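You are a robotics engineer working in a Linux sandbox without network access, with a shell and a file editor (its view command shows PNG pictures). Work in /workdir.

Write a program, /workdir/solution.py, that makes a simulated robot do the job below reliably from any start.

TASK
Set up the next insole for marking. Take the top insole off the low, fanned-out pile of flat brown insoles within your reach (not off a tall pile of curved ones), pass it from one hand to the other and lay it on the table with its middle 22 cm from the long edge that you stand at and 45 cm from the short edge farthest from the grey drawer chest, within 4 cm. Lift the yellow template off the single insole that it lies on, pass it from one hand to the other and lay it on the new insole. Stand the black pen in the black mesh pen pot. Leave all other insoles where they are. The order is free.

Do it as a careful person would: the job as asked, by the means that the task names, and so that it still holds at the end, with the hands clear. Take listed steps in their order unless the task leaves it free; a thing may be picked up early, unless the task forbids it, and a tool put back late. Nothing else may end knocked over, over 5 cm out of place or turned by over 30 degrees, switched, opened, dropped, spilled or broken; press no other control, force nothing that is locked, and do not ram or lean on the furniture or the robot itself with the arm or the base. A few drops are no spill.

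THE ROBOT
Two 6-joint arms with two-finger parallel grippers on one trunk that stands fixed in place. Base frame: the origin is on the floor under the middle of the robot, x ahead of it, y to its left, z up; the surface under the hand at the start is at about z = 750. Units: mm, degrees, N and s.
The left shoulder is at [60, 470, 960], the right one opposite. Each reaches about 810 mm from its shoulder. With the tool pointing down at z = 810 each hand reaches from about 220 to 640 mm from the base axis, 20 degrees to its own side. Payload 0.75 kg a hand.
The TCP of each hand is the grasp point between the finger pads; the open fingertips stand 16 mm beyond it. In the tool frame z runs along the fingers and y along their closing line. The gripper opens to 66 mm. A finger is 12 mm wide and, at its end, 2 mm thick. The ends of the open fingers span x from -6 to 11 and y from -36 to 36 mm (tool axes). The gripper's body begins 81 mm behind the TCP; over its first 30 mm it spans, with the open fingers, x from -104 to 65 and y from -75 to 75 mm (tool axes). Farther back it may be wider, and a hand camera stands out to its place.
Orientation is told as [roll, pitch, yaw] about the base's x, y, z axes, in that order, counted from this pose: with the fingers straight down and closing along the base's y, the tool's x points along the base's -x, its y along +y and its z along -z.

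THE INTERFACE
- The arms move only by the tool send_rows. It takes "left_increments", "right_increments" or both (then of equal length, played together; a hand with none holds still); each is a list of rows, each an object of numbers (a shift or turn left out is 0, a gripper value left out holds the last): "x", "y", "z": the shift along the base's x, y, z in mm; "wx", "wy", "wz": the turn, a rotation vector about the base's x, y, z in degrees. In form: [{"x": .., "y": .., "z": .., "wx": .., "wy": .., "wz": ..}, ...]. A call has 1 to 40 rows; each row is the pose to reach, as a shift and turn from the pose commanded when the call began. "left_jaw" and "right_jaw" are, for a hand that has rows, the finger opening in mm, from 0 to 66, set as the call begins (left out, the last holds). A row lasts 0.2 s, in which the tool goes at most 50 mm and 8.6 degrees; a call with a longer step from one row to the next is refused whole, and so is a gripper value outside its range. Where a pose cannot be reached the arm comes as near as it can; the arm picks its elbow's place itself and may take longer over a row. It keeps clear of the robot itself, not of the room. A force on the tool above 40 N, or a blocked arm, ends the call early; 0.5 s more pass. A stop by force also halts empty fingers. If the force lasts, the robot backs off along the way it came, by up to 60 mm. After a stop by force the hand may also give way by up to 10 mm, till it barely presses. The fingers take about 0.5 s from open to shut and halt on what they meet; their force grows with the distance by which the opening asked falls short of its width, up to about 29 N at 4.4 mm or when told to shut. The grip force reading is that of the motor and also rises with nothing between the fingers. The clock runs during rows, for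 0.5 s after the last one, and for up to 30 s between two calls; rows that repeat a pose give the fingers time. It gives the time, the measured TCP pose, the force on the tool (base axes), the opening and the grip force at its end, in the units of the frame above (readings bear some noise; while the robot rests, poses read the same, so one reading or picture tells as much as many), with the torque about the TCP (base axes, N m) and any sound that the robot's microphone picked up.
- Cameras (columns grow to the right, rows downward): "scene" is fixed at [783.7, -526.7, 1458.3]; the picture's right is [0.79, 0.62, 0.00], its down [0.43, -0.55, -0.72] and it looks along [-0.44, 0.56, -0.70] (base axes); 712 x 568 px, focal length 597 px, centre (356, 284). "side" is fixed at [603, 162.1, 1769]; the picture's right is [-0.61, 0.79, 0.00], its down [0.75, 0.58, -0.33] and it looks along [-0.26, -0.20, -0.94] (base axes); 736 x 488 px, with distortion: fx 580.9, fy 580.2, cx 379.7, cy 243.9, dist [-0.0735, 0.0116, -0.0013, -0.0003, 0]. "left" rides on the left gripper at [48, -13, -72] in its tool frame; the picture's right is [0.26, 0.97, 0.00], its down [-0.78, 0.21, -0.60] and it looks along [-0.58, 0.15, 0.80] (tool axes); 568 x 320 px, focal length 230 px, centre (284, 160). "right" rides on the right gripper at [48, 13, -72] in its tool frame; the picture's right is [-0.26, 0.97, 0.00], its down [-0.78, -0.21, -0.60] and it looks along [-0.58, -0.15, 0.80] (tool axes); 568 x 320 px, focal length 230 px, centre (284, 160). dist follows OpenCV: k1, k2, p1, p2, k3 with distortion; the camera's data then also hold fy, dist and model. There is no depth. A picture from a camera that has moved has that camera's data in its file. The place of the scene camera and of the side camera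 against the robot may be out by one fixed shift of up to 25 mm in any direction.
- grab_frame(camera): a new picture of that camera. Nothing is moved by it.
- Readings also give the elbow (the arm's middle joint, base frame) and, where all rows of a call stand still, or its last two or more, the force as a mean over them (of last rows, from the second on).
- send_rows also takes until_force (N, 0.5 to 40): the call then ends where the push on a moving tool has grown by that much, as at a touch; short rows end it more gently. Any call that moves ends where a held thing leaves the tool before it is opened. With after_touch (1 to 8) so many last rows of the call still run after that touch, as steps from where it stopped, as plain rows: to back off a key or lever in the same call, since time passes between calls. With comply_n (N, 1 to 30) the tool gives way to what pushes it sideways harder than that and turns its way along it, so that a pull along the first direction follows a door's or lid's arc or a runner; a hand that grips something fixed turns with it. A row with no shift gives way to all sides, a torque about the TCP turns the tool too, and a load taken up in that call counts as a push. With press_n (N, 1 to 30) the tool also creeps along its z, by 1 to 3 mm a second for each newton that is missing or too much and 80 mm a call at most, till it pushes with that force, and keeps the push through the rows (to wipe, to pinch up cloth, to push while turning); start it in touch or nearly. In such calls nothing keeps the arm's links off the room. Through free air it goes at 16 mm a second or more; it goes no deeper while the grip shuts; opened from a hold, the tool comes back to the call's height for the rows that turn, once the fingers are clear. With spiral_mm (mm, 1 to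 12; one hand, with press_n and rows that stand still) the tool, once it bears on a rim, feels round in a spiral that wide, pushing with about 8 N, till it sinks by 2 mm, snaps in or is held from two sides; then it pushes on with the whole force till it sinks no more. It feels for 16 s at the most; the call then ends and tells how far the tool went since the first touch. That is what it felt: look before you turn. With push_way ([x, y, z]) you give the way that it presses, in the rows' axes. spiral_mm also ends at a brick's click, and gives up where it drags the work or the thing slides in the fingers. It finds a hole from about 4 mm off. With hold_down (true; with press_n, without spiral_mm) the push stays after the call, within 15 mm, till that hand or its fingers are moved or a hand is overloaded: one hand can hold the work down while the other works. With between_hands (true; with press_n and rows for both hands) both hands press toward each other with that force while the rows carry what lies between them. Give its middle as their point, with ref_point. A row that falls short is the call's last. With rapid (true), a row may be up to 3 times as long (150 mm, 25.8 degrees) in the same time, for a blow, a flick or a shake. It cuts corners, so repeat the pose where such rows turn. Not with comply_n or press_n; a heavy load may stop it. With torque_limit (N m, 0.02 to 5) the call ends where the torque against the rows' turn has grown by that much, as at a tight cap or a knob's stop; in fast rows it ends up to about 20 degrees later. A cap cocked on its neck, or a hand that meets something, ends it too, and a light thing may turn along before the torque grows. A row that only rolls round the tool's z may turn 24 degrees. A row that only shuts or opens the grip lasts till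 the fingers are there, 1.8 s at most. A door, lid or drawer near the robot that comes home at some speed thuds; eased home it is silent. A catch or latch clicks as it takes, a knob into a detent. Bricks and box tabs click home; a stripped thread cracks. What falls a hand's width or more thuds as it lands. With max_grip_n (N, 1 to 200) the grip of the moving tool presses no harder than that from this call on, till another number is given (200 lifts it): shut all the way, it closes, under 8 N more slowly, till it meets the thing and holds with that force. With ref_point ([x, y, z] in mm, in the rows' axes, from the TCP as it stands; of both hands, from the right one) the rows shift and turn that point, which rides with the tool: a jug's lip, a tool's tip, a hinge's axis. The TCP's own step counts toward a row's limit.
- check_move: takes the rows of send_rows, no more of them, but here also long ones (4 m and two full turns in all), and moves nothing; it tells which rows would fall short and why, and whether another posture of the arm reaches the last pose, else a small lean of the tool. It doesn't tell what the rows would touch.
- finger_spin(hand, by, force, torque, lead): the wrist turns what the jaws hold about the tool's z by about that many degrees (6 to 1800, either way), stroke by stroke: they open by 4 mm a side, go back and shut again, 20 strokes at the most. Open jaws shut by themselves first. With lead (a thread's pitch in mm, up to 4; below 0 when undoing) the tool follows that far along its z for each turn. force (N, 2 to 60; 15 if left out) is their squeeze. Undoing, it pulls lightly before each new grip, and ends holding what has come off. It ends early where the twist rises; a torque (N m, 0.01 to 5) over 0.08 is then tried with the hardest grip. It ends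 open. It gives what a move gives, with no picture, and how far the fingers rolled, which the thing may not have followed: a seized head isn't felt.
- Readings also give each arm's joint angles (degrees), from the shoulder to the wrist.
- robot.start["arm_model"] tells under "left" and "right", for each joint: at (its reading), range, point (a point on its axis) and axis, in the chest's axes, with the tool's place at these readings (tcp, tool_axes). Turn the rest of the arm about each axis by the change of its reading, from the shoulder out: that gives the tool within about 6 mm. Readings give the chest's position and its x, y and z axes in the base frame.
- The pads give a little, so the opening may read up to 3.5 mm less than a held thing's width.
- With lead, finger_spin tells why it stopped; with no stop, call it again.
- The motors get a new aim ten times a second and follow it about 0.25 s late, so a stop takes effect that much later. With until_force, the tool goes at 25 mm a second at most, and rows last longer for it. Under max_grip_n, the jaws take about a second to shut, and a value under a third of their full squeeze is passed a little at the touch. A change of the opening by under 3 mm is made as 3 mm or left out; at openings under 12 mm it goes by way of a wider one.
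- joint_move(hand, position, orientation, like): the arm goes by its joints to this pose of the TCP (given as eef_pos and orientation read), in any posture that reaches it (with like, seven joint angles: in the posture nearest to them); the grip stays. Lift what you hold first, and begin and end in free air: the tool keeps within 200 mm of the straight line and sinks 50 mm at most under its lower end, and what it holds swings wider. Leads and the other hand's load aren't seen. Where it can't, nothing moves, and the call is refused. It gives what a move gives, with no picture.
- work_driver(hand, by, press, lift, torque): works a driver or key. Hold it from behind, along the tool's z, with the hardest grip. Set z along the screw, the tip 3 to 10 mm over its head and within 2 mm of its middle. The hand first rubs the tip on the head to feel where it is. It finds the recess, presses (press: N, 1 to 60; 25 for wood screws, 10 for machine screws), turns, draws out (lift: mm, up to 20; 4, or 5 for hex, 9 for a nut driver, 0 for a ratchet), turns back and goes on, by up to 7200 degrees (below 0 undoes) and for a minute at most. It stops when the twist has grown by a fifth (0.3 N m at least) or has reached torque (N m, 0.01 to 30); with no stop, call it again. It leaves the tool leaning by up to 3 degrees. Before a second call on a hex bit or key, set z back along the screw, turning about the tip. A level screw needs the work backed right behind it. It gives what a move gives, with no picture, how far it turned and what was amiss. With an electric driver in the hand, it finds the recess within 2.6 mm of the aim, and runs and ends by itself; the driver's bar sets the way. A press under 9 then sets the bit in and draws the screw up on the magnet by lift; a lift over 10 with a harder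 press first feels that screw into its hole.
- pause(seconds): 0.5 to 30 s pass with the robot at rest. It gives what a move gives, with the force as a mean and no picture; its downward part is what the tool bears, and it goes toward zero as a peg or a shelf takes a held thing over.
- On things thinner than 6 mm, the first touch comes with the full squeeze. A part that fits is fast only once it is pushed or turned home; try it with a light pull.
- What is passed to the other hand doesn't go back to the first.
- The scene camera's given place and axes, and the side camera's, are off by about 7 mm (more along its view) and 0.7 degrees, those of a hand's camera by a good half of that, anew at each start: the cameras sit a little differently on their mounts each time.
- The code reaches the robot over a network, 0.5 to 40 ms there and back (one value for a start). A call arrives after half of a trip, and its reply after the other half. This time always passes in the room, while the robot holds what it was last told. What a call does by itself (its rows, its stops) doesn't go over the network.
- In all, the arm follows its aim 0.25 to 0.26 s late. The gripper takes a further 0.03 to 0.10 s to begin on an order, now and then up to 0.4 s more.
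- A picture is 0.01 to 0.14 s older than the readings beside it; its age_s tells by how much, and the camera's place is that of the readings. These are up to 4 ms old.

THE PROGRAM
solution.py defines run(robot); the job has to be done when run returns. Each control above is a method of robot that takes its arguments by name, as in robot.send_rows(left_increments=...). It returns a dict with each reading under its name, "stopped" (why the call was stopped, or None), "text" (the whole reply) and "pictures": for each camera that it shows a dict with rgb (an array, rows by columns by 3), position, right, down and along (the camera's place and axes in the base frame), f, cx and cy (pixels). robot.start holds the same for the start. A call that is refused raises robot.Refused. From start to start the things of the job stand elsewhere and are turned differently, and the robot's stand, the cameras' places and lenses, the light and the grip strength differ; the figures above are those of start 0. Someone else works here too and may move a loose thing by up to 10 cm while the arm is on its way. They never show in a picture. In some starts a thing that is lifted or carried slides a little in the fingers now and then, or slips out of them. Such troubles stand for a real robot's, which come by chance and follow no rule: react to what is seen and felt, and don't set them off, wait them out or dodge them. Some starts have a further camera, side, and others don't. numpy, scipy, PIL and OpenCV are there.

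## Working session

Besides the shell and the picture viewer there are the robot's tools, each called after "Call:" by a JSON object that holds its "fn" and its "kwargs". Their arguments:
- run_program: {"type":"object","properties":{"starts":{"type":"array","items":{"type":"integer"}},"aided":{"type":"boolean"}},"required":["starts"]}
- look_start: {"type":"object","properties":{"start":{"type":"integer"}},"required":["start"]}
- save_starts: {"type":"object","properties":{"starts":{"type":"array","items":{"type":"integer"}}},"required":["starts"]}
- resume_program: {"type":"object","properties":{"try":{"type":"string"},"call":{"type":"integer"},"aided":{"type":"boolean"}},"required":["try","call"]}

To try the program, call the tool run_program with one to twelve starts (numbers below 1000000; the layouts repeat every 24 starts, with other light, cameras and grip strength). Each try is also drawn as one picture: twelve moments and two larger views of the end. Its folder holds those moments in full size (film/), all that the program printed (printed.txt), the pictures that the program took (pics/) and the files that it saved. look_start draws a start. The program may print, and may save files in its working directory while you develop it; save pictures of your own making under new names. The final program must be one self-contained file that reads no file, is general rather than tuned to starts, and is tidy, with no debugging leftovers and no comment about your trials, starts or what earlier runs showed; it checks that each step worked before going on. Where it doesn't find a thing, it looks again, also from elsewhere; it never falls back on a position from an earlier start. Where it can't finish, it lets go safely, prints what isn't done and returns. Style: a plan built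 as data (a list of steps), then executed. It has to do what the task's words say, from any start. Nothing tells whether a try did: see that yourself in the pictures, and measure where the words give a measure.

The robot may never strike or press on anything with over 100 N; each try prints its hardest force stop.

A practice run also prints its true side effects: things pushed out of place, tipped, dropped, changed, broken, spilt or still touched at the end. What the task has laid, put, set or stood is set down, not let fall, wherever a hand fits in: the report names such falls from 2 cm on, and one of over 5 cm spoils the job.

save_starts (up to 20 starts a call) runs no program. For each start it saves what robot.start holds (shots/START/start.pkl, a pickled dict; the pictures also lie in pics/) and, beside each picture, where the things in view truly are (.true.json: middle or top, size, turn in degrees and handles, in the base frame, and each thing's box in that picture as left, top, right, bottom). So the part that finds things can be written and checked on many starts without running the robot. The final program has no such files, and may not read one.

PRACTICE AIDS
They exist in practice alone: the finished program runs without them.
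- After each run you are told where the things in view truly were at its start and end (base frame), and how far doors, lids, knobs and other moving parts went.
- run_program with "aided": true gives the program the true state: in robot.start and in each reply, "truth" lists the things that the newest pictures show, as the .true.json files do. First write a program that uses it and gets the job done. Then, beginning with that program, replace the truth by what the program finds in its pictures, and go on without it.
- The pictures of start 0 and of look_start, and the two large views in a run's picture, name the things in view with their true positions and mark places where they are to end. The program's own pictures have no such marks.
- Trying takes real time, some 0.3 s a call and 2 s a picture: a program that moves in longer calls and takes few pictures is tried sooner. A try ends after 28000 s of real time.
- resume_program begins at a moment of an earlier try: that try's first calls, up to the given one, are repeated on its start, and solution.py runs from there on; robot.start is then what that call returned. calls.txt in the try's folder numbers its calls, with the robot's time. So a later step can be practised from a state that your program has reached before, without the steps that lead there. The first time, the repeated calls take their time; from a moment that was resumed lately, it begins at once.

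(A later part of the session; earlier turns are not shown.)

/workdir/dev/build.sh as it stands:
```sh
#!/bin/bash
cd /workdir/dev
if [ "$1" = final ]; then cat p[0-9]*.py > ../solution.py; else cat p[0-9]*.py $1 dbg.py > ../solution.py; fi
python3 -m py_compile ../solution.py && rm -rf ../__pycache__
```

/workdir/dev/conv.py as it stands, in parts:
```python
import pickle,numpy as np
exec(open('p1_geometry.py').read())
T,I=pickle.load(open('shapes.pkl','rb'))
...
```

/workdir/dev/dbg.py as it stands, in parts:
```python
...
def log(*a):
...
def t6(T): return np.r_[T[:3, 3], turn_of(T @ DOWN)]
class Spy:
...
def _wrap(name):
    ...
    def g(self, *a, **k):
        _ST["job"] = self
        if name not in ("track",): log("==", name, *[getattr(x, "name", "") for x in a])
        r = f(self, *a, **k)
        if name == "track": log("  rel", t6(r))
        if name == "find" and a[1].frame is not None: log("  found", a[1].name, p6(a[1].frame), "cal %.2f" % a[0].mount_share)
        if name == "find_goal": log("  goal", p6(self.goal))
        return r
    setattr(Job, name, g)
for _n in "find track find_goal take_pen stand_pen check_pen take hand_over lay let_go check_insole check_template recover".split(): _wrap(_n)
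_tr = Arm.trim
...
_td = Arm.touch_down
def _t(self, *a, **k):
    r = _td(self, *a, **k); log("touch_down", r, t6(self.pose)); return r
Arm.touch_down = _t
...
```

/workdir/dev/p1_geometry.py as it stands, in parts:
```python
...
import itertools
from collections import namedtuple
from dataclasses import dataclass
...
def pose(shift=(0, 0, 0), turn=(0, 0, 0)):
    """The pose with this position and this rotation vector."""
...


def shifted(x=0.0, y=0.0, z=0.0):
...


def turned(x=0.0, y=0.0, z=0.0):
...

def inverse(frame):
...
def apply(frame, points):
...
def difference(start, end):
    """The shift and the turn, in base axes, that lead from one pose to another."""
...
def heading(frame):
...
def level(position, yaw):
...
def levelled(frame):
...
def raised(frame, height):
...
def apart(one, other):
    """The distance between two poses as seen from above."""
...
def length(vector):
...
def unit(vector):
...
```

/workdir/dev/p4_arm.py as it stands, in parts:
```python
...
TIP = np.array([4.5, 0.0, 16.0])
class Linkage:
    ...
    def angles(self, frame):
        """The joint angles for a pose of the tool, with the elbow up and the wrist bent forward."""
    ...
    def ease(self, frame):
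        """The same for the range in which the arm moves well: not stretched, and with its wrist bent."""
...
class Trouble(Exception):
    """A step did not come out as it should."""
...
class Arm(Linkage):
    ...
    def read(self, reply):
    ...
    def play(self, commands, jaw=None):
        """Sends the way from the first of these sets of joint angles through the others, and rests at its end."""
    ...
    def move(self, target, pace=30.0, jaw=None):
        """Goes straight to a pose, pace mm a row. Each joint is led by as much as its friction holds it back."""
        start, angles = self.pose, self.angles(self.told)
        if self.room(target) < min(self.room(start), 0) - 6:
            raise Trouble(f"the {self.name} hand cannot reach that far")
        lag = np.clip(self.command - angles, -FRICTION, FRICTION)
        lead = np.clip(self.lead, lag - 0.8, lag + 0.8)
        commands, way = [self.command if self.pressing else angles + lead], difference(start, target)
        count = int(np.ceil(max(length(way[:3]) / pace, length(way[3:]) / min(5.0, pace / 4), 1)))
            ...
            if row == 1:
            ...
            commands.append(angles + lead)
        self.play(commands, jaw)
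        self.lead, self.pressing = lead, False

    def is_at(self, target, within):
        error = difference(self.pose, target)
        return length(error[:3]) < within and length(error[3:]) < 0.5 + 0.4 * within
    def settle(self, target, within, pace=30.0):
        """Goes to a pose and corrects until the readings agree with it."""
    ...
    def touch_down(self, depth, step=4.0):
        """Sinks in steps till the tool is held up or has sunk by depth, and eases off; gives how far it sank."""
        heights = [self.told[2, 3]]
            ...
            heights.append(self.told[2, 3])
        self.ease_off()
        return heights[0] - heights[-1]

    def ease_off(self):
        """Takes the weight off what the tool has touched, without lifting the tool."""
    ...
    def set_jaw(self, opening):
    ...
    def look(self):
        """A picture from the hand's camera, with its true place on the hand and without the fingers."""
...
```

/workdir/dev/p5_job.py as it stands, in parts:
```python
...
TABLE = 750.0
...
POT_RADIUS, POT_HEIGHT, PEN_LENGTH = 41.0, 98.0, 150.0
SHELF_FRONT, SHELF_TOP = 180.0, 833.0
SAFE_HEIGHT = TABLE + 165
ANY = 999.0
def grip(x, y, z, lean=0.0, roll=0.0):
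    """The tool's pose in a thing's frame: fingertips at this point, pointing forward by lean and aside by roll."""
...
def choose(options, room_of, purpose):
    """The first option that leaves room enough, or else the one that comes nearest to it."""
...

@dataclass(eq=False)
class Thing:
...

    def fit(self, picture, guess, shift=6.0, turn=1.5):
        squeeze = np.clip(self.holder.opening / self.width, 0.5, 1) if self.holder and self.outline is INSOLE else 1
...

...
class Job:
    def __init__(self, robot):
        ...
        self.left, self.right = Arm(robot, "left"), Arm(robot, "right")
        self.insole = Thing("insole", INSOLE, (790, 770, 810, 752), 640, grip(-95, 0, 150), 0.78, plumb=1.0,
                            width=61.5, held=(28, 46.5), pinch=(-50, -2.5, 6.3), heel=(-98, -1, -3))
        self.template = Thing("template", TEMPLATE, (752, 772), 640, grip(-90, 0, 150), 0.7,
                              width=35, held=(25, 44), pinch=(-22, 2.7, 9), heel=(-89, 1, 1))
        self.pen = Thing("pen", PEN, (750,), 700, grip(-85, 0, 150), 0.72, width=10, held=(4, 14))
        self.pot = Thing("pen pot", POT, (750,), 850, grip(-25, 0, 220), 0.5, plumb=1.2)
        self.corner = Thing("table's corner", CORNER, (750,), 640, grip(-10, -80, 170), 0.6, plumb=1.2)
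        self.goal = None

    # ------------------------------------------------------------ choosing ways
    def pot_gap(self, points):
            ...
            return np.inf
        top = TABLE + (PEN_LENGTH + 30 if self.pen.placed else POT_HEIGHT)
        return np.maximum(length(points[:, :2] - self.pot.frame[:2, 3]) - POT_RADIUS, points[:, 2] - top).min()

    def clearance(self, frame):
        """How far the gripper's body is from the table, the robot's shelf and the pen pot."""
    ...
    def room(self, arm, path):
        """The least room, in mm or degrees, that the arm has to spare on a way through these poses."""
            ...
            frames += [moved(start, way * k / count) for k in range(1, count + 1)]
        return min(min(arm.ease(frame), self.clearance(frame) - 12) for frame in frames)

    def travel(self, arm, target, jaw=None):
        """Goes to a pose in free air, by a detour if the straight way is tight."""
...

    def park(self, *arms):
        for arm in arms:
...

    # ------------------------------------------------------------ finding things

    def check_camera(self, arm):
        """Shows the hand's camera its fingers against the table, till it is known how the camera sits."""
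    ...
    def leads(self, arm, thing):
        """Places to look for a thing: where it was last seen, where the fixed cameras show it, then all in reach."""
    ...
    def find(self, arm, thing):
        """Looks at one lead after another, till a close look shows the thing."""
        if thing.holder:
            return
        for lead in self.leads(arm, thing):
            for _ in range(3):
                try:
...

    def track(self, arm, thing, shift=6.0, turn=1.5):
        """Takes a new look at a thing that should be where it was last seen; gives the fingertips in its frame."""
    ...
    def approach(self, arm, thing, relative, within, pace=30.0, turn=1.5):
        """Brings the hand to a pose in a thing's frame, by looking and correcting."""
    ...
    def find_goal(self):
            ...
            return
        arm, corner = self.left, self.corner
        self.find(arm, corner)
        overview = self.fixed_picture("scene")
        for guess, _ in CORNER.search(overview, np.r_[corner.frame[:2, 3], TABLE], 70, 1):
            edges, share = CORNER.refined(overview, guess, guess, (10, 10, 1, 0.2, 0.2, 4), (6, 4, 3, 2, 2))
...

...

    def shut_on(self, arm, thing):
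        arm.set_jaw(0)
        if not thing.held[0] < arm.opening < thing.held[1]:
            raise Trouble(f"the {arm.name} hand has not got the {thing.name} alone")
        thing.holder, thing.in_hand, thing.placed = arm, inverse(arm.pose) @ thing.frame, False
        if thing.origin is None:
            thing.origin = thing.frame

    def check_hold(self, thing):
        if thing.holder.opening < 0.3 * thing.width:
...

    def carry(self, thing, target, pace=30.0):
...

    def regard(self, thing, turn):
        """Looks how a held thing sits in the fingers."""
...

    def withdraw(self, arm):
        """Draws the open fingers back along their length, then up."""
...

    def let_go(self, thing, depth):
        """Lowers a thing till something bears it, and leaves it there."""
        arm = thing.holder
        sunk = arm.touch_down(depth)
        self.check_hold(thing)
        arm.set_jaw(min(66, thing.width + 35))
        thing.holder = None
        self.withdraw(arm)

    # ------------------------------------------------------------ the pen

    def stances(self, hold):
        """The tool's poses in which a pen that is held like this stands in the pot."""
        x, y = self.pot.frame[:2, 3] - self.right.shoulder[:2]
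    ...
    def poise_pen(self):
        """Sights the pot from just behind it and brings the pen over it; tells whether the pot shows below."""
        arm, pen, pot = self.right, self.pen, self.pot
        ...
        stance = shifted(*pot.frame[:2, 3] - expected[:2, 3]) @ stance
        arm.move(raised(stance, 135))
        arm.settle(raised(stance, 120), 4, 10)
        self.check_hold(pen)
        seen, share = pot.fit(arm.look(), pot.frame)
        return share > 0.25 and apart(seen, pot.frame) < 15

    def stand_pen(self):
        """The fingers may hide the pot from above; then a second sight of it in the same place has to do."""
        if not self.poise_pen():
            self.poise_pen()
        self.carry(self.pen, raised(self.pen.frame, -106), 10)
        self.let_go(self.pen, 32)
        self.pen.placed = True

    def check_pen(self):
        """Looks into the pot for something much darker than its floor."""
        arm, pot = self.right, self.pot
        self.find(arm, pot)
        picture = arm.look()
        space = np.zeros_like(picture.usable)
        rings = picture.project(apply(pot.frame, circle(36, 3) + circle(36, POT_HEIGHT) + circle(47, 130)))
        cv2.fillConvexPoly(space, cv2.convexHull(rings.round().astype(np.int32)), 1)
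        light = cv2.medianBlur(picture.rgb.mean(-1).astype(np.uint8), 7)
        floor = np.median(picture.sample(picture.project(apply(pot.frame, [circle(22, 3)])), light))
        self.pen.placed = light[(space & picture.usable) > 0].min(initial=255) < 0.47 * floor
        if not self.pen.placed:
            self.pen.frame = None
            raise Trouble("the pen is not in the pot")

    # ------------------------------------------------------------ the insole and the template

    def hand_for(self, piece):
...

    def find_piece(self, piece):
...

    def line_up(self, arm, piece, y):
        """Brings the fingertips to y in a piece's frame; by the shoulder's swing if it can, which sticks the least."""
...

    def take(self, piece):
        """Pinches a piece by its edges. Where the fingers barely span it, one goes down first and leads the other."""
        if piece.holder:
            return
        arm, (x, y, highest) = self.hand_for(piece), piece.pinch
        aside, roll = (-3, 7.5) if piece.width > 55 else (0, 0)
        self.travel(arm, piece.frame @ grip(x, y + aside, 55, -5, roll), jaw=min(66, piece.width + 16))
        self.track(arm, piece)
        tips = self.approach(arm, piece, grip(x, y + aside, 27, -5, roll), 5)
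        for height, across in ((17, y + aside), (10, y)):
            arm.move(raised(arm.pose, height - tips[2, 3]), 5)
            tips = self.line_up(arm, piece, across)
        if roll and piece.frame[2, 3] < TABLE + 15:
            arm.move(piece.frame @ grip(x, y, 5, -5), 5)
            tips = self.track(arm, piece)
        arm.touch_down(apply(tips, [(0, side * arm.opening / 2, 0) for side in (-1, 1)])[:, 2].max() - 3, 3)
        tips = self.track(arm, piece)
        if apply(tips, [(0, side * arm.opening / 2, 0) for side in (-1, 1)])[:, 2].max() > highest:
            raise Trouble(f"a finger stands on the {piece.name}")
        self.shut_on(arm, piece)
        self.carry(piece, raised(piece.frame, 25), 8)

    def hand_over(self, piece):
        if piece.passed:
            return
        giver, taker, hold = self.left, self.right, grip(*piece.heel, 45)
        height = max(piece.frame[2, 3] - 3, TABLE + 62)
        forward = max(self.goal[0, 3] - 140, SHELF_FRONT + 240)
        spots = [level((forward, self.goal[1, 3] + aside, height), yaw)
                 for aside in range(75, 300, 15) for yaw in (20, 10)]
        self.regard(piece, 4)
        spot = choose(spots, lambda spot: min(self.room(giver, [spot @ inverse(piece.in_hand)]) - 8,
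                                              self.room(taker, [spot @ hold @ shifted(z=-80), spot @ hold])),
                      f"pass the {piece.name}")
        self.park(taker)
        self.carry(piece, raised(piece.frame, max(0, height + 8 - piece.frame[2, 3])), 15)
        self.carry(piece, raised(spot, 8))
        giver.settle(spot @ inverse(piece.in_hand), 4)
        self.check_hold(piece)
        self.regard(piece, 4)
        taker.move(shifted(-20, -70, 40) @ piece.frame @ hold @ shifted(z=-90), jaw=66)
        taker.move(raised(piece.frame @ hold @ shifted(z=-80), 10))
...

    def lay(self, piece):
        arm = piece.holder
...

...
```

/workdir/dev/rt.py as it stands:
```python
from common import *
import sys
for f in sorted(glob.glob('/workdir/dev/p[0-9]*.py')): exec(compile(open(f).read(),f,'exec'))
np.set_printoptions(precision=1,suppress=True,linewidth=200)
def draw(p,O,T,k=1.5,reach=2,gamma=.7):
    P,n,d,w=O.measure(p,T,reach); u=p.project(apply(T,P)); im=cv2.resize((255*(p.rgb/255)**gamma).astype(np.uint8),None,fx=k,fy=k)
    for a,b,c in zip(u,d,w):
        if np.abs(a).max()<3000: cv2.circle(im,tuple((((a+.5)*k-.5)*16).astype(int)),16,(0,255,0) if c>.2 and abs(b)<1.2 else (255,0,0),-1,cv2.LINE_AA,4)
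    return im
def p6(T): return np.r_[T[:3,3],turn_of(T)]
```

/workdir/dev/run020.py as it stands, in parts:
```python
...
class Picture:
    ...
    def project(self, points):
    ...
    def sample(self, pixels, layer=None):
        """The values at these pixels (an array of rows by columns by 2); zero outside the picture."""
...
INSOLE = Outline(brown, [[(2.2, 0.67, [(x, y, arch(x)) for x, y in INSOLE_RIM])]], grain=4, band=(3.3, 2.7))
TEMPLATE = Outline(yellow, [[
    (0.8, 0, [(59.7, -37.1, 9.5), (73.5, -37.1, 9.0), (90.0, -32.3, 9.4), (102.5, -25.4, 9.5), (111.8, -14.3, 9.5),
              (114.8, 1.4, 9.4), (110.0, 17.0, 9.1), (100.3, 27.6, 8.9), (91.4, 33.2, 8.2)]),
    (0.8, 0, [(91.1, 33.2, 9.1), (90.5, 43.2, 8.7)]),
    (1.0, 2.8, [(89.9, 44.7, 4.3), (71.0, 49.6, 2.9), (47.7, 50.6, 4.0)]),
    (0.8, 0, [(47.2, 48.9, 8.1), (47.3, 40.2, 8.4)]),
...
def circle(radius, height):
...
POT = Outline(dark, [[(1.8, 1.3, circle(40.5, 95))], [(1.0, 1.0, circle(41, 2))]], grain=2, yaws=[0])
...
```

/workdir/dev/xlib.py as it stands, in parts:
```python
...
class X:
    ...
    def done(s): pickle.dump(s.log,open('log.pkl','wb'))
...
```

```bash
cd /workdir/dev; cp p5_job.py old5b.txt; cp p4_arm.py old4b.txt; python3 - <<'E'
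import re
s=open('p4_arm.py').read()
s=s.replace("""        self.play(commands, jaw)
        self.lead, self.pressing = lead, False
""","""        self.play(commands, jaw)
        self.lead, self.pressing = lead, False
        if not self.is_at(target, 40):
            raise Trouble(f"the {self.name} hand has not got where it was sent")
""")
s=s.replace('''        """Sinks in steps till the tool is held up or has sunk by depth, and eases off; gives how far it sank."""''',
'''        """Sinks in steps till the tool is held up or has sunk by depth, and eases off; tells if it was held up."""''')
s=s.replace("""        self.ease_off()
        return heights[0] - heights[-1]
""","""        self.ease_off()
        return rest > 0.7
""")
open('p4_arm.py','w').write(s)

s=open('p5_job.py').read()
def sub(a,b,n=1):
    global s
    assert s.count(a)>=1,a
    s=s.replace(a,b) if n==0 else s.replace(a,b,n)
def cut(start,end,new):
    global s
    i=s.index(start); j=s.index(end,i) if end else len(s); s=s[:i]+new+s[j:]

cut('@dataclass(eq=False)','    def fit(self, picture, guess','''# Where the fingertips go in a piece's frame, how deep they may and how deep they must get, and the hand's leans.
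Pinch = namedtuple("Pinch", "x y lowest highest leans roll", defaults=[0])


@dataclass(eq=False)
class Thing:
    """A thing of the job: how to look for it and to hold it, and what is known of it."""
    name: str
    outline: Outline
    heights: tuple          # at which it may lie, the likeliest first
    reach: float            # from the shoulder, within which it is looked for
    view: np.ndarray        # the tool's pose, in its frame, for a good look
    enough: float           # the share of its outline that proves it found
    plumb: float = ANY      # how nearly level it lies
    width: float = 0.0      # where the fingers take it
    held: tuple = ()        # the least and the most that the fingers open when they have it
    pinches: tuple = ()     # how it is picked up before it has changed hands, and after
    heel: tuple = ()        # where it is taken from the other hand
    frame: np.ndarray = None
    origin: np.ndarray = None
    in_hand: np.ndarray = None
    holder: Arm = None
    mishaps: int = 0        # since it was last gripped
    passed: bool = False
    placed: bool = False

''')
cut('        self.insole = Thing("insole"','        self.pen = Thing','''        self.insole = Thing("insole", INSOLE, (790, 770, 810, 752), 640, grip(-95, 0, 150), 0.78, plumb=1.0,
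                            width=61.5, held=(28, 46.5), heel=(-98, -1, -3),
                            pinches=(Pinch(-50, -2.5, 3, 6.3, [-5], 7.5), Pinch(-103, -1.5, -2, 7, [30, 38, 45])))
        self.template = Thing("template", TEMPLATE, (752, 772), 640, grip(-90, 0, 150), 0.7,
                              width=35, held=(25, 44), heel=(-89, 1, 1),
                              pinches=(Pinch(-22, 2.7, 3, 9, [-5]), Pinch(-20, 2.7, 3, 13, [10, 22, 34, 45])))
''')
sub("        self.goal = None\n","        self.loose = self.pen, self.insole, self.template\n        self.goal, self.pot_top = None, TABLE + POT_HEIGHT\n")
sub("""        top = TABLE + (PEN_LENGTH + 30 if self.pen.placed else POT_HEIGHT)
        return np.maximum(length(points[:, :2] - self.pot.frame[:2, 3]) - POT_RADIUS, points[:, 2] - top).min()""",
"""        beside = length(points[:, :2] - self.pot.frame[:2, 3]) - POT_RADIUS
        return np.maximum(beside, points[:, 2] - self.pot_top).min()""")
sub("""        return min(min(arm.ease(frame), self.clearance(frame) - 12) for frame in frames)
""","""        if np.abs(np.diff([arm.angles(frame) for frame in frames], axis=0)).max(initial=0) > 90:
            return -ANY
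        return min(min(arm.ease(frame), self.clearance(frame) - 12) for frame in frames)

    def room_for(self, arm, thing, spot, hold):
        \"\"\"The room that there is to lay a thing on a spot, with the tool at this pose in its frame.\"\"\"
        return min(self.room(arm, [raised(spot, 4) @ hold]), self.pot_gap(apply(spot, thing.outline.points)) - 25)
""")
cut('    def park(self, *arms)','    # ------------------------------------------------------------ finding','''    def park(self, arm):
        if not arm.is_at(arm.home, 25):
            self.travel(arm, arm.home)

''')
sub("""        if thing.holder:
            return
        for lead in self.leads(arm, thing):""","""        if thing.holder:
            return
        self.park(self.left if arm is self.right else self.right)
        for lead in self.leads(arm, thing):""")
cut('    def shut_on(self','    def check_hold','''    def shut_on(self, arm, thing):
        arm.set_jaw(0)
        if not thing.held[0] < arm.opening < thing.held[1]:
            raise Trouble(f"the {arm.name} hand has not got the {thing.name} alone")
        thing.holder, thing.in_hand, thing.mishaps = arm, inverse(arm.pose) @ thing.frame, 0
        if thing.origin is None:
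            thing.origin = thing.frame

''')
cut('    def regard(self','    def withdraw','''    def bring(self, thing, spot, height):
        """Lifts a held thing to a height over a spot first, then takes it there."""
        self.carry(thing, raised(thing.frame, max(0, spot[2, 3] + height - 5 - thing.frame[2, 3])), 15)
        self.travel(thing.holder, raised(spot, height) @ inverse(thing.in_hand))
        self.check_hold(thing)

    def regard(self, piece):
        """Looks how a held piece sits in the fingers, and tells by how much its toe has tipped down.

        The hand is not to make up for much tipping: what the piece is set on levels it again."""
        arm = piece.holder
        picture = arm.look()
        hinge, expected = arm.pose @ shifted(*TIP) @ shifted(z=-7), arm.pose @ piece.in_hand

        def tipped(frame, angle):
            return hinge @ turned(y=angle) @ inverse(hinge) @ frame

        seen, share = max((piece.fit(picture, tipped(expected, angle), 5, 3) for angle in (0, 7, 14, 22, -7)),
                          key=lambda match: match[1])
        tip = difference(expected, seen)[3:] @ hinge[:3, 1]
        if share > 0.6:
            piece.frame, piece.in_hand = seen, inverse(arm.pose) @ tipped(seen, np.clip(tip, -2, 2) - tip)
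        return tip if share > 0.45 else 20

''')
cut('    def let_go(self','    # ------------------------------------------------------------ the pen','''    def let_go(self, thing, depth):
        """Lowers a thing till something bears it, and leaves it there."""
        arm = thing.holder
        borne = arm.touch_down(depth)
        self.check_hold(thing)
        if not borne:
            thing.mishaps += 1
            raise Trouble(f"nothing bears the {thing.name}")
        arm.set_jaw(min(66, thing.width + 35))
        thing.holder = None
        self.withdraw(arm)

''')
sub("""        arm.move(raised(stance, 135))
        arm.settle(raised(stance, 120), 4, 10)
""","""        entry = shifted(*-12 * unit(stance[:2, 2])) @ raised(stance, 120)
        arm.move(raised(entry, 15))
        arm.settle(entry, 4, 10)
""")
sub("""        return share > 0.25 and apart(seen, pot.frame) < 15
""","""        return stance, share > 0.25 and apart(seen, pot.frame) < 15
""")
sub('''        """Sights the pot from just behind it and brings the pen over it; tells whether the pot shows below."""''',
'''        """Sights the pot and brings the pen over it; gives the tool's pose to go to, and whether the pot shows below."""''')
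cut('    def stand_pen(self','    # ------------------------------------------------------------ the insole and','''    def stand_pen(self):
        """The fingers may hide the pot from above; then a second sight of it in the same place has to do."""
        stance, shown = self.poise_pen()
        if not shown:
            stance, _ = self.poise_pen()
        self.carry(self.pen, raised(stance, 14) @ self.pen.in_hand, 10)
        self.let_go(self.pen, 36)
        self.pot_top = TABLE + PEN_LENGTH + 30

    def check_pot(self):
        """Finds the pot and, once the pen has been moved, looks into it for something much darker than its floor."""
        arm, pen, pot = self.right, self.pen, self.pot
        self.find(arm, pot)
        if pen.holder or pen.origin is None:
            return
        picture = arm.look()
        space = np.zeros_like(picture.usable)
        rings = picture.project(apply(pot.frame, circle(36, 3) + circle(36, POT_HEIGHT) + circle(47, 130)))
        cv2.fillConvexPoly(space, cv2.convexHull(rings.round().astype(np.int32)), 1)
        light = cv2.medianBlur(picture.rgb.mean(-1).astype(np.uint8), 7)
        floor = np.median(picture.sample(picture.project(apply(pot.frame, [circle(22, 3)])), light))
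        pen.placed = light[(space & picture.usable) > 0].min(initial=255) < 0.47 * floor
        self.pot_top = TABLE + (PEN_LENGTH + 30 if pen.placed else POT_HEIGHT)

''')
cut('    def take(self, piece)','    def hand_over','''    def take(self, piece):
        """Pinches a piece by its edges. Where the fingers barely span it, one goes down first and leads the other."""
        if piece.holder:
            return
        arm, (x, y, lowest, highest, leans, roll) = self.hand_for(piece), piece.pinches[piece.passed]
        places = [piece.frame, self.goal] if piece.passed else [piece.frame]
        lean = choose(leans, lambda lean: min(self.room(arm, [place @ grip(x, y, 6, lean)]) for place in places),
                      f"take the {piece.name}")
        aside = y - 0.4 * roll
        self.travel(arm, piece.frame @ grip(x, aside, 55, lean, roll), jaw=min(66, piece.width + 16))
        self.track(arm, piece)
        tips = self.approach(arm, piece, grip(x, aside, 27, lean, roll), 5)
        for height, across in ((17, aside), (10 + 0.1 * max(lean, 0), y)):
            arm.move(raised(arm.pose, height - tips[2, 3]), 5)
            tips = self.line_up(arm, piece, across)
        if roll and piece.frame[2, 3] < TABLE + 15:
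            arm.move(piece.frame @ grip(x, y, 5, lean), 5)
            tips = self.track(arm, piece)
        ends = [(0, side * arm.opening / 2, 0) for side in (-1, 1)]
        arm.touch_down(apply(tips, ends)[:, 2].max() - lowest, 3)
        if apply(self.track(arm, piece), ends)[:, 2].max() > highest:
            raise Trouble(f"a finger stands on the {piece.name}")
        self.shut_on(arm, piece)
        self.carry(piece, raised(piece.frame, 25), 8)

    def present(self, piece, hold):
        """Holds a piece out for the other hand. If it has tipped in the fingers, its toe is dabbed on the table."""
        giver, taker = self.left, self.right
        height = max(piece.frame[2, 3] - 3, TABLE + 62)
        forward = max(self.goal[0, 3] - 140, SHELF_FRONT + 240)
        spots = [level((forward, self.goal[1, 3] + aside, height), yaw)
                 for aside in range(75, 300, 15) for yaw in (20, 10)]
        spot = choose(spots, lambda spot: min(self.room(giver, [spot @ inverse(piece.in_hand)]) - 8,
                                              self.room(taker, [spot @ hold @ shifted(z=-80), spot @ hold])),
                      f"pass the {piece.name}")
        self.bring(piece, spot, 8)
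        for _ in range(3):
            giver.settle(spot @ inverse(piece.in_hand), 4)
            self.check_hold(piece)
            if self.regard(piece) < 5.5:
                return
            self.carry(piece, raised(spot, TABLE + 15 - height) @ turned(y=7.5), 8)
            self.carry(piece, spot, 8)
        raise Trouble(f"the {piece.name} hangs askew in the left hand")

''')
cut('    def hand_over','        taker.move(shifted(-20','''    def hand_over(self, piece):
        if piece.passed:
            return
        giver, taker, hold = self.left, self.right, grip(*piece.heel, 45)
        self.present(piece, hold)
''')
cut('    def lay(self',None,'''    def lay(self, piece, spots):
        """Brings a piece over the first of these spots that there is room on, with its toe clear; gives that spot."""
        height = 50 + 3.5 * max(self.regard(piece) - 3, 0)
        spot = choose(spots, lambda spot: self.room_for(piece.holder, piece, spot, inverse(piece.in_hand)),
                      f"lay the {piece.name} down")
        self.bring(piece, spot, height)
        return spot

    def lower(self, piece, spot):
        self.carry(piece, raised(spot, 25), 10)
        self.regard(piece)
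        self.carry(piece, raised(spot, 12), 6)
        self.let_go(piece, 32)

    def lay_insole(self):
        spots = [self.goal @ level((x, y, 0), yaw) for x, y in ((4, 2), (4, 15), (-8, 2))
                 for yaw in (5, 12, -5, 20, -15, 30, -30, 45, 60, 75)]
        self.lower(self.insole, self.hover(self.insole, spots))

    def lay_template(self):
        insole = self.insole
        spot = self.hover(self.template, [raised(levelled(insole.frame), 5)])
        seen, share = insole.fit(self.right.look(), insole.frame, 10, 2)
        insole.placed = share > 0.4 and apart(seen, insole.frame) < 25
        if not insole.placed:
            raise Trouble("the insole is not where it was laid")
        self.lower(self.template, level(np.r_[seen[:2, 3], spot[2, 3]], heading(seen)))

    def check_insole(self):
        self.find(self.right, self.insole)
        miss = apart(self.insole.frame, self.goal)
        self.insole.placed = miss < 25
        if not self.insole.placed:
            raise Trouble(f"the insole lies {miss:.0f} mm from its place")

    def check_template(self):
        """Looks for the insole round the template's edges, and whether both are on the marking place."""
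        insole, template = self.insole, self.template
        self.find(self.right, template)
        seen, share = insole.fit(self.right.look(), raised(template.frame, -3), 8, 3)
        if share < 0.4 or apart(seen, template.frame) > 18:
            raise Trouble("the template does not lie squarely on the insole")
        insole.frame = seen
        insole.placed = template.placed = apart(seen, self.goal) < 30
        if not insole.placed:
            raise Trouble("the insole has been moved, with the template on it")

    # ------------------------------------------------------------ after trouble

    def recover(self):
        """Notes what has been lost, lifts what is still held, and takes each empty hand out of the way."""
        for arm in (self.right, self.left):
            with contextlib.suppress(Trouble, self.robot.Refused):
                arm.ease_off()
                arm.set_jaw(None)
                thing = next((thing for thing in self.loose if thing.holder is arm), None)
                if thing and arm.opening > 0.3 * thing.width:
                    thing.mishaps += 1
                    lowest = apply(arm.pose @ thing.in_hand, thing.outline.points)[:, 2].min()
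                    clear = TABLE + (POT_HEIGHT + 30 if thing is self.pen else 50)
                    self.carry(thing, raised(arm.pose @ thing.in_hand, max(0, clear - lowest)), 10)
                    continue
                if thing:
                    below = levelled(arm.pose @ thing.in_hand)
                    thing.frame, thing.holder = raised(below, TABLE - below[2, 3]), None
                arm.set_jaw(66)
                if arm.pose[2, 3] < SAFE_HEIGHT - 20:
                    self.withdraw(arm)
                self.park(arm)

    def put_aside(self, thing):
        """Sets a held thing down: where it came from or, once it has changed hands, well right of the marking place."""
        arm, hold = thing.holder, inverse(thing.in_hand)
        spots = [] if thing.passed else [thing.origin]
        if arm is self.right:
            near = self.goal if thing.passed else level(np.r_[thing.origin[:2, 3], TABLE], 0) @ shifted(140, 200)
            spots += [near @ level((x, y, 0), yaw) for y in (-230, -290, -350, -410) for x in (-80, -20, 40)
                      for yaw in (0, 25, -25)]
        spot = choose(spots, lambda spot: self.room_for(arm, thing, spot, hold), f"put the {thing.name} down")
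        self.bring(thing, spot, 130 if thing is self.pen else 90)
        self.carry(thing, raised(spot, 20), 10)
        self.let_go(thing, 45)

    def free_hands(self, wanted=None):
        """Sets down what is held, but for the wanted thing until it has given trouble twice."""
        for thing in self.loose:
            if thing.holder and (thing is not wanted or thing.mishaps > 1):
                self.put_aside(thing)

    def uncover_insole(self):
        """Takes the template away if it has been laid on or near the marking place."""
        template = self.template
        if template.passed and not template.holder and apart(template.frame, self.goal) < 180:
            self.find_piece(template)
            self.take(template)


# ---------------------------------------------------------------- the plan

Part = namedtuple("Part", "aim thing needs steps")
ATTEMPTS = 6


def make_plan(job):
    """The parts of the job, each with its steps. When a part is repeated, a step that is done already does nothing."""
    left, right, pen, insole, template = job.left, job.right, job.pen, job.insole, job.template
    return [
        Part("stand the pen in the pot", pen, [], [
            (job.free_hands, pen), (job.park, left), (job.check_camera, right), (job.check_pot,),
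            (job.find, right, pen), (job.take_pen,), (job.stand_pen,), (job.check_pot,)]),
        Part("lay the insole on the marking place", insole, [], [
            (job.uncover_insole,), (job.free_hands, insole), (job.find_goal,), (job.find_piece, insole),
            (job.take, insole), (job.hand_over, insole), (job.lay_insole,), (job.check_insole,)]),
        Part("lay the template on the insole", template, [insole], [
            (job.free_hands, template), (job.find_piece, template), (job.take, template),
            (job.hand_over, template), (job.lay_template,), (job.check_pot,), (job.check_template,)])]


def run(robot):
    """Works at the first part that is not seen to hold, again and again; a later check may reopen an earlier part."""
    job = Job(robot)
    plan, attempts = make_plan(job), Counter()

    def is_due(part):
        return not part.thing.placed and attempts[part.aim] < ATTEMPTS and all(thing.placed for thing in part.needs)

    while part := next(filter(is_due, plan), None):
        attempts[part.aim] += 1
        try:
            for action, *arguments in part.steps:
                if not part.thing.placed:
                    action(*arguments)
        except (Trouble, robot.Refused) as trouble:
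            print(f"Trying to {part.aim}: {trouble}")
            job.recover()
    undone = [part.aim for part in plan if not part.thing.placed]
    if undone:
        with contextlib.suppress(Trouble, robot.Refused):
            job.free_hands()
        job.recover()
    print("Not done: " + "; ".join(undone) if undone else "All done.")
''')
sub("    def lay(self, piece, spots):","    def hover(self, piece, spots):")
sub("""        arm, corner = self.left, self.corner
        self.find(arm, corner)""","""        arm, corner = self.left, self.corner
        self.park(self.right)
        self.check_camera(arm)
        self.find(arm, corner)""")
open('p5_job.py','w').write(s)
s=open('p1_geometry.py').read().replace("from collections import namedtuple","from collections import Counter, namedtuple"); open('p1_geometry.py','w').write(s)
E
grep -n "check_template\|fit ins" /workdir/runs/020_start2[1-7]/log.txt | awk -F: '{f=$1} /check_template/{on[f]=1;next} on[f]{print substr(f,19,7), $0}' | sed 's/.*start/start/; s/log.txt:[0-9]*://' | cut -c1-150
```

```text
start21/[170 t=251]   fit ins pic 170 [552.8   8.9 755.4   0.5  -0.1   8.3] d [-1.1 -3.8  2.2  0.1 -1.   2.7] q=0.74
start23/[167 t=244]   fit ins pic 167 [462.7 -63.4 754.7   0.4   1.2  10.2] d [-1.5 -4.9  1.9 -0.9 -0.3  4.4] q=0.75
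start24/[166 t=250]   fit ins pic 166 [463.  -51.8 753.1   0.7   0.5  10.3] d [-0.4 -5.4  2.   0.2 -0.5  4.3] q=0.74
start25/[169 t=251]   fit ins pic 169 [ 520.4 -109.3  752.5   -0.3    0.4   11.2] d [-1.1 -5.5  1.1 -0.8 -0.4  4.7] q=0.78
start26/[161 t=236]   fit ins pic 161 [451.1 -59.6 754.6   0.6   1.    8.6] d [-0.9 -6.9  0.8 -0.3 -0.4  3. ] q=0.88
start27/[163 t=238]   fit ins pic 163 [473.5 -45.1 756.3  -0.3  -0.    8.6] d [ 0.5 -3.8  1.7 -1.2 -0.9  3.7] q=0.80
```

```bash
cd /workdir/dev; python3 - <<'E'
s=open('p5_job.py').read()
i=s.index('    def put_aside'); j=s.index('    def free_hands')
s=s[:i]+'''    def put_aside(self, thing):
        """Sets a held thing down: where it came from if it has not changed hands, or else well off to the right."""
        arm, hold = thing.holder, inverse(thing.in_hand)
        anchor = self.goal if thing.passed else level(thing.origin[:3, 3], 0)
        spare = [anchor @ level((x, y, 0), yaw) for y in range(-250, -461, -70) for x in (0, 70, 140)
                 for yaw in (0, -25, 25)]
        spots = [thing.origin] * (not thing.passed) + spare * (arm is self.right)
        spot = choose(spots, lambda spot: self.room_for(arm, thing, spot, hold), f"put the {thing.name} down")
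        self.bring(thing, spot, 130 if thing is self.pen else 90)
        self.carry(thing, raised(spot, 20), 10)
        self.let_go(thing, 45)

'''+s[j:]
open('p5_job.py','w').write(s)
s=open('dbg.py').read()
s=s.replace('"find track find_goal take_pen stand_pen check_pen take hand_over lay let_go check_insole check_template recover"','"find track find_goal take_pen stand_pen check_pot take hand_over lay_insole lay_template let_go check_insole check_template recover put_aside regard"')
s=s.replace('''if name not in ("track",): log''','''if name not in ("track", "regard"): log''')
s=s.replace('''        if name == "track": log("  rel", t6(r))''','''        if name == "track": log("  rel", t6(r))
        if name == "regard": log("  tip %.1f" % r)
        if name == "check_pot": log("  pen placed", self.pen.placed)''')
s=s.replace('''    r = _td(self, *a, **k); log("touch_down", r, t6(self.pose)); return r''','''    z = self.told[2, 3]; r = _td(self, *a, **k); log("touch_down", round(z - self.told[2, 3], 1), r, t6(self.pose)); return r''')
open('dbg.py','w').write(s)
E
cat k2.py | head -30; cat > k4.py <<'E'
from rt import *
class A(Linkage): pass
J=Job.__new__(Job); J.right=A('right'); J.left=A('left')
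J.pot=Thing("pen pot", POT, (750,), 850, None, 0.5); J.pot_top=930
T=Thing("template", TEMPLATE, (752, 772), 640, None,.7)
for (ox,oy),pot in [((0,0),(584,-209)),((0,-50),(445,-288)),((0,0),(486,-268)),((150,0),(597,-224)),((150,0),(752,-224)),((100,50),(543,-199)),((100,-50),(680,-278)),((50,-50),(554,-266))]:
    J.pot.frame=level((*pot,750),0); g=level((470+ox,-50+oy,750),0); hold=grip(-89,1,1,45)
    sp=[(x,y,yaw) for y in range(-250, -461, -70) for x in (0, 70, 140) for yaw in (0, -25, 25)]
    b=choose(sp,lambda p:J.room_for(J.right,T,g@level((p[0],p[1],0),p[2]),hold),''); S=g@level((b[0],b[1],0),b[2])
    print(ox,oy,pot,b,round(J.room_for(J.right,T,S,hold)),'regrip',[round(min(J.room(J.right,[P@grip(-20,2.7,6,l)]) for P in (S,g))) for l in (10,22,34,45)],'ins',[round(J.room(J.right,[g@grip(-103,0,6,l)])) for l in (30,38,45)])
E
python3 k4.py
```

```text
from rt import *
import calib,time
class Fake:
    def __init__(s,n): s.start=load(n)
for n in range(24):
    J=Job(Fake(n)); T={t['name']:t for t in truth(n)}; o=calib.offs(n); t0=time.time()
    J.pot.frame=level((*T['pen pot']['centre'][:2],750),0); J.pen.frame=level(o+(324,-92,750),117); J.goal=level(o+(470,-50,750),0)
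    arm=J.right; pen=J.pen
    opts=[(e,l) for e in (0,180) for l in (15,25,5,-5)]
    H=lambda x: turned(z=x[0])@grip(-52,0,0,x[1])
    rf=lambda x: min(J.room(arm,[raised(pen.frame@H(x),120),pen.frame@H(x)]),max(map(J.room_in_pot,J.stances(H(x)))))
    x=choose(opts,rf,'x'); st=list(J.stances(H(x))); k=choose(range(len(st)),lambda k:J.room_in_pot(st[k]),'y')
    hv=raised(pen.frame@H(x),155); arm.told=hv
    V=[(b,a,u) for b,a in ((130, 50), (130, -50), (100, 70), (100, -70), (60, 100), (60, -100)) for u in(100,130)]
    f=lambda v:raised(st[k],v[2])@shifted(0,v[1],-v[0]); vv=choose(V,lambda v:J.room(arm,[f(v)]),'v'); v=f(vv)
    class R:
        def grab_frame(s,camera):
            d=dict(Fake(n).start['pictures']['right']); P=v@arm.told_mount; d.update(position=P[:3,3],right=P[:3,0],down=P[:3,1],along=P[:3,2]); return {'pictures':{'right':d}}
    arm.robot=R(); arm.opening=8; p=arm.look(); vis=p.shows(p.project(apply(J.pot.frame,POT.points))[None]).mean()
    out=f"{n} {x} {rf(x):.0f} st{k} {J.room_in_pot(st[k]):.0f} view{vv} {J.room(arm,[v]):.0f} vis{vis:.2f} to {J.room(arm,[hv,v]):.0f} {J.room(arm,[v,raised(st[k],135)]):.0f}"
    J.pen.placed=True
    piece=J.insole; ih=inverse(grip(-50,-2.5,0,-5,7.5)); hold=grip(*piece.heel,45); fw=max(J.goal[0,3]-140,420)
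    sp=[level((fw,J.goal[1,3]+a,812),y) for a in range(75,300,15) for y in (20,10)]
    rf=lambda s:min(J.room(J.left,[s@inverse(ih)])-8,J.room(arm,[s@hold@shifted(z=-80),s@hold]))
    s=choose(sp,rf,'p'); pre=shifted(-20,-70,40)@s@hold@shifted(z=-90)
    out+=f" | meet {(s[:2,3]-o[:2]).round()} {heading(s):.0f} {rf(s):.0f} in {J.room(arm,[arm.home,pre,s@hold@shifted(z=-80)]):.0f}"
    G=lambda y:J.goal@level((*y[0],0),y[1])
    rf=lambda y:min(J.room(arm,[raised(G(y),4)@hold]),J.pot_gap(apply(G(y),INSOLE.points))-25)
    y=choose([(a,b) for a in((-4, 0), (-4, 14), (-15, 0)) for b in(5, 12, -5, 20, -15, 30, -30, 45, 60, 75)],rf,'l'); out+=f" lay {y} {rf(y):.0f} {J.room(arm,[s@hold,raised(G(y),50)@hold]):.0f} out {J.room(arm,[G(y)@hold@shifted(z=-50),raised(G(y)@hold@shifted(z=-50),75)]):.0f}"
    print(out)
0 0 (584, -209) (0, -250, -25) 12 regrip [8, 12, 14, 13] ins [21, 20, 13]
0 -50 (445, -288) (140, -320, 25) 12 regrip [16, 19, -6, 2] ins [26, 21, 13]
0 0 (486, -268) (140, -320, 25) 7 regrip [8, 11, -13, -6] ins [21, 20, 13]
150 0 (597, -224) (0, -320, 0) 2 regrip [-92, -59, -31, -12] ins [6, 8, 8]
150 0 (752, -224) (0, -250, -25) 11 regrip [-92, -59, -31, -10] ins [6, 8, 8]
100 50 (543, -199) (0, -320, 0) 4 regrip [-90, -60, -35, -17] ins [4, 5, 5]
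100 -50 (680, -278) (0, -320, -25) 12 regrip [-22, 6, 8, 11] ins [19, 19, 13]
50 -50 (554, -266) (0, -320, -25) 7 regrip [8, 10, 6, 13] ins [23, 21, 13]
```

```bash
cd /workdir/dev; ./build.sh "" && cat > sm.py <<'E'
import sys,glob,re,numpy as np
for r in sorted(glob.glob('/workdir/runs/'+sys.argv[1]+'*')):
    L=open(r+'/log.txt').read().split('\n'); out=r.split('/')[-1]+':'; rel=''; ph=''
    for i,l in enumerate(L):
        t=re.sub(r' +',' ',l).replace('[ ','[').replace(' ]',']')
        if '== ' in t and 'find' not in t: ph=t.split('== ')[1]
        if '== put_aside' in t: out+=' ASIDE'
        if ' rel ' in t: rel=t.split('rel ')[1]
        if ' tip ' in t and abs(float(t.split('tip ')[1]))>5: out+=' TIP'+t.split('tip ')[1]
        if 'pen placed False' in t and 'take_pen' in ''.join(L[:i]): out+=' NOPEN'
        if 'jaw 0 ' in t: out+=f" {ph.replace('hand_over','ho').replace('take','tk').replace('insole','I').replace('template','T').strip()}({' '.join('%.0f'%float(v) for v in rel[1:].split()[:3])}|{t.split('-> ')[1].split()[0]})"
        if 'touch_down' in t and 'let_go' in ph: out+=' td%.0f'%float(t.split('touch_down ')[1].split()[0])
        if 'TROUBLE' in t or ('!!' in t and 'stopped' not in t): out+='\n     '+t[:150]+'\n    '
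    print(out)
E
```

```text
(no output)
```

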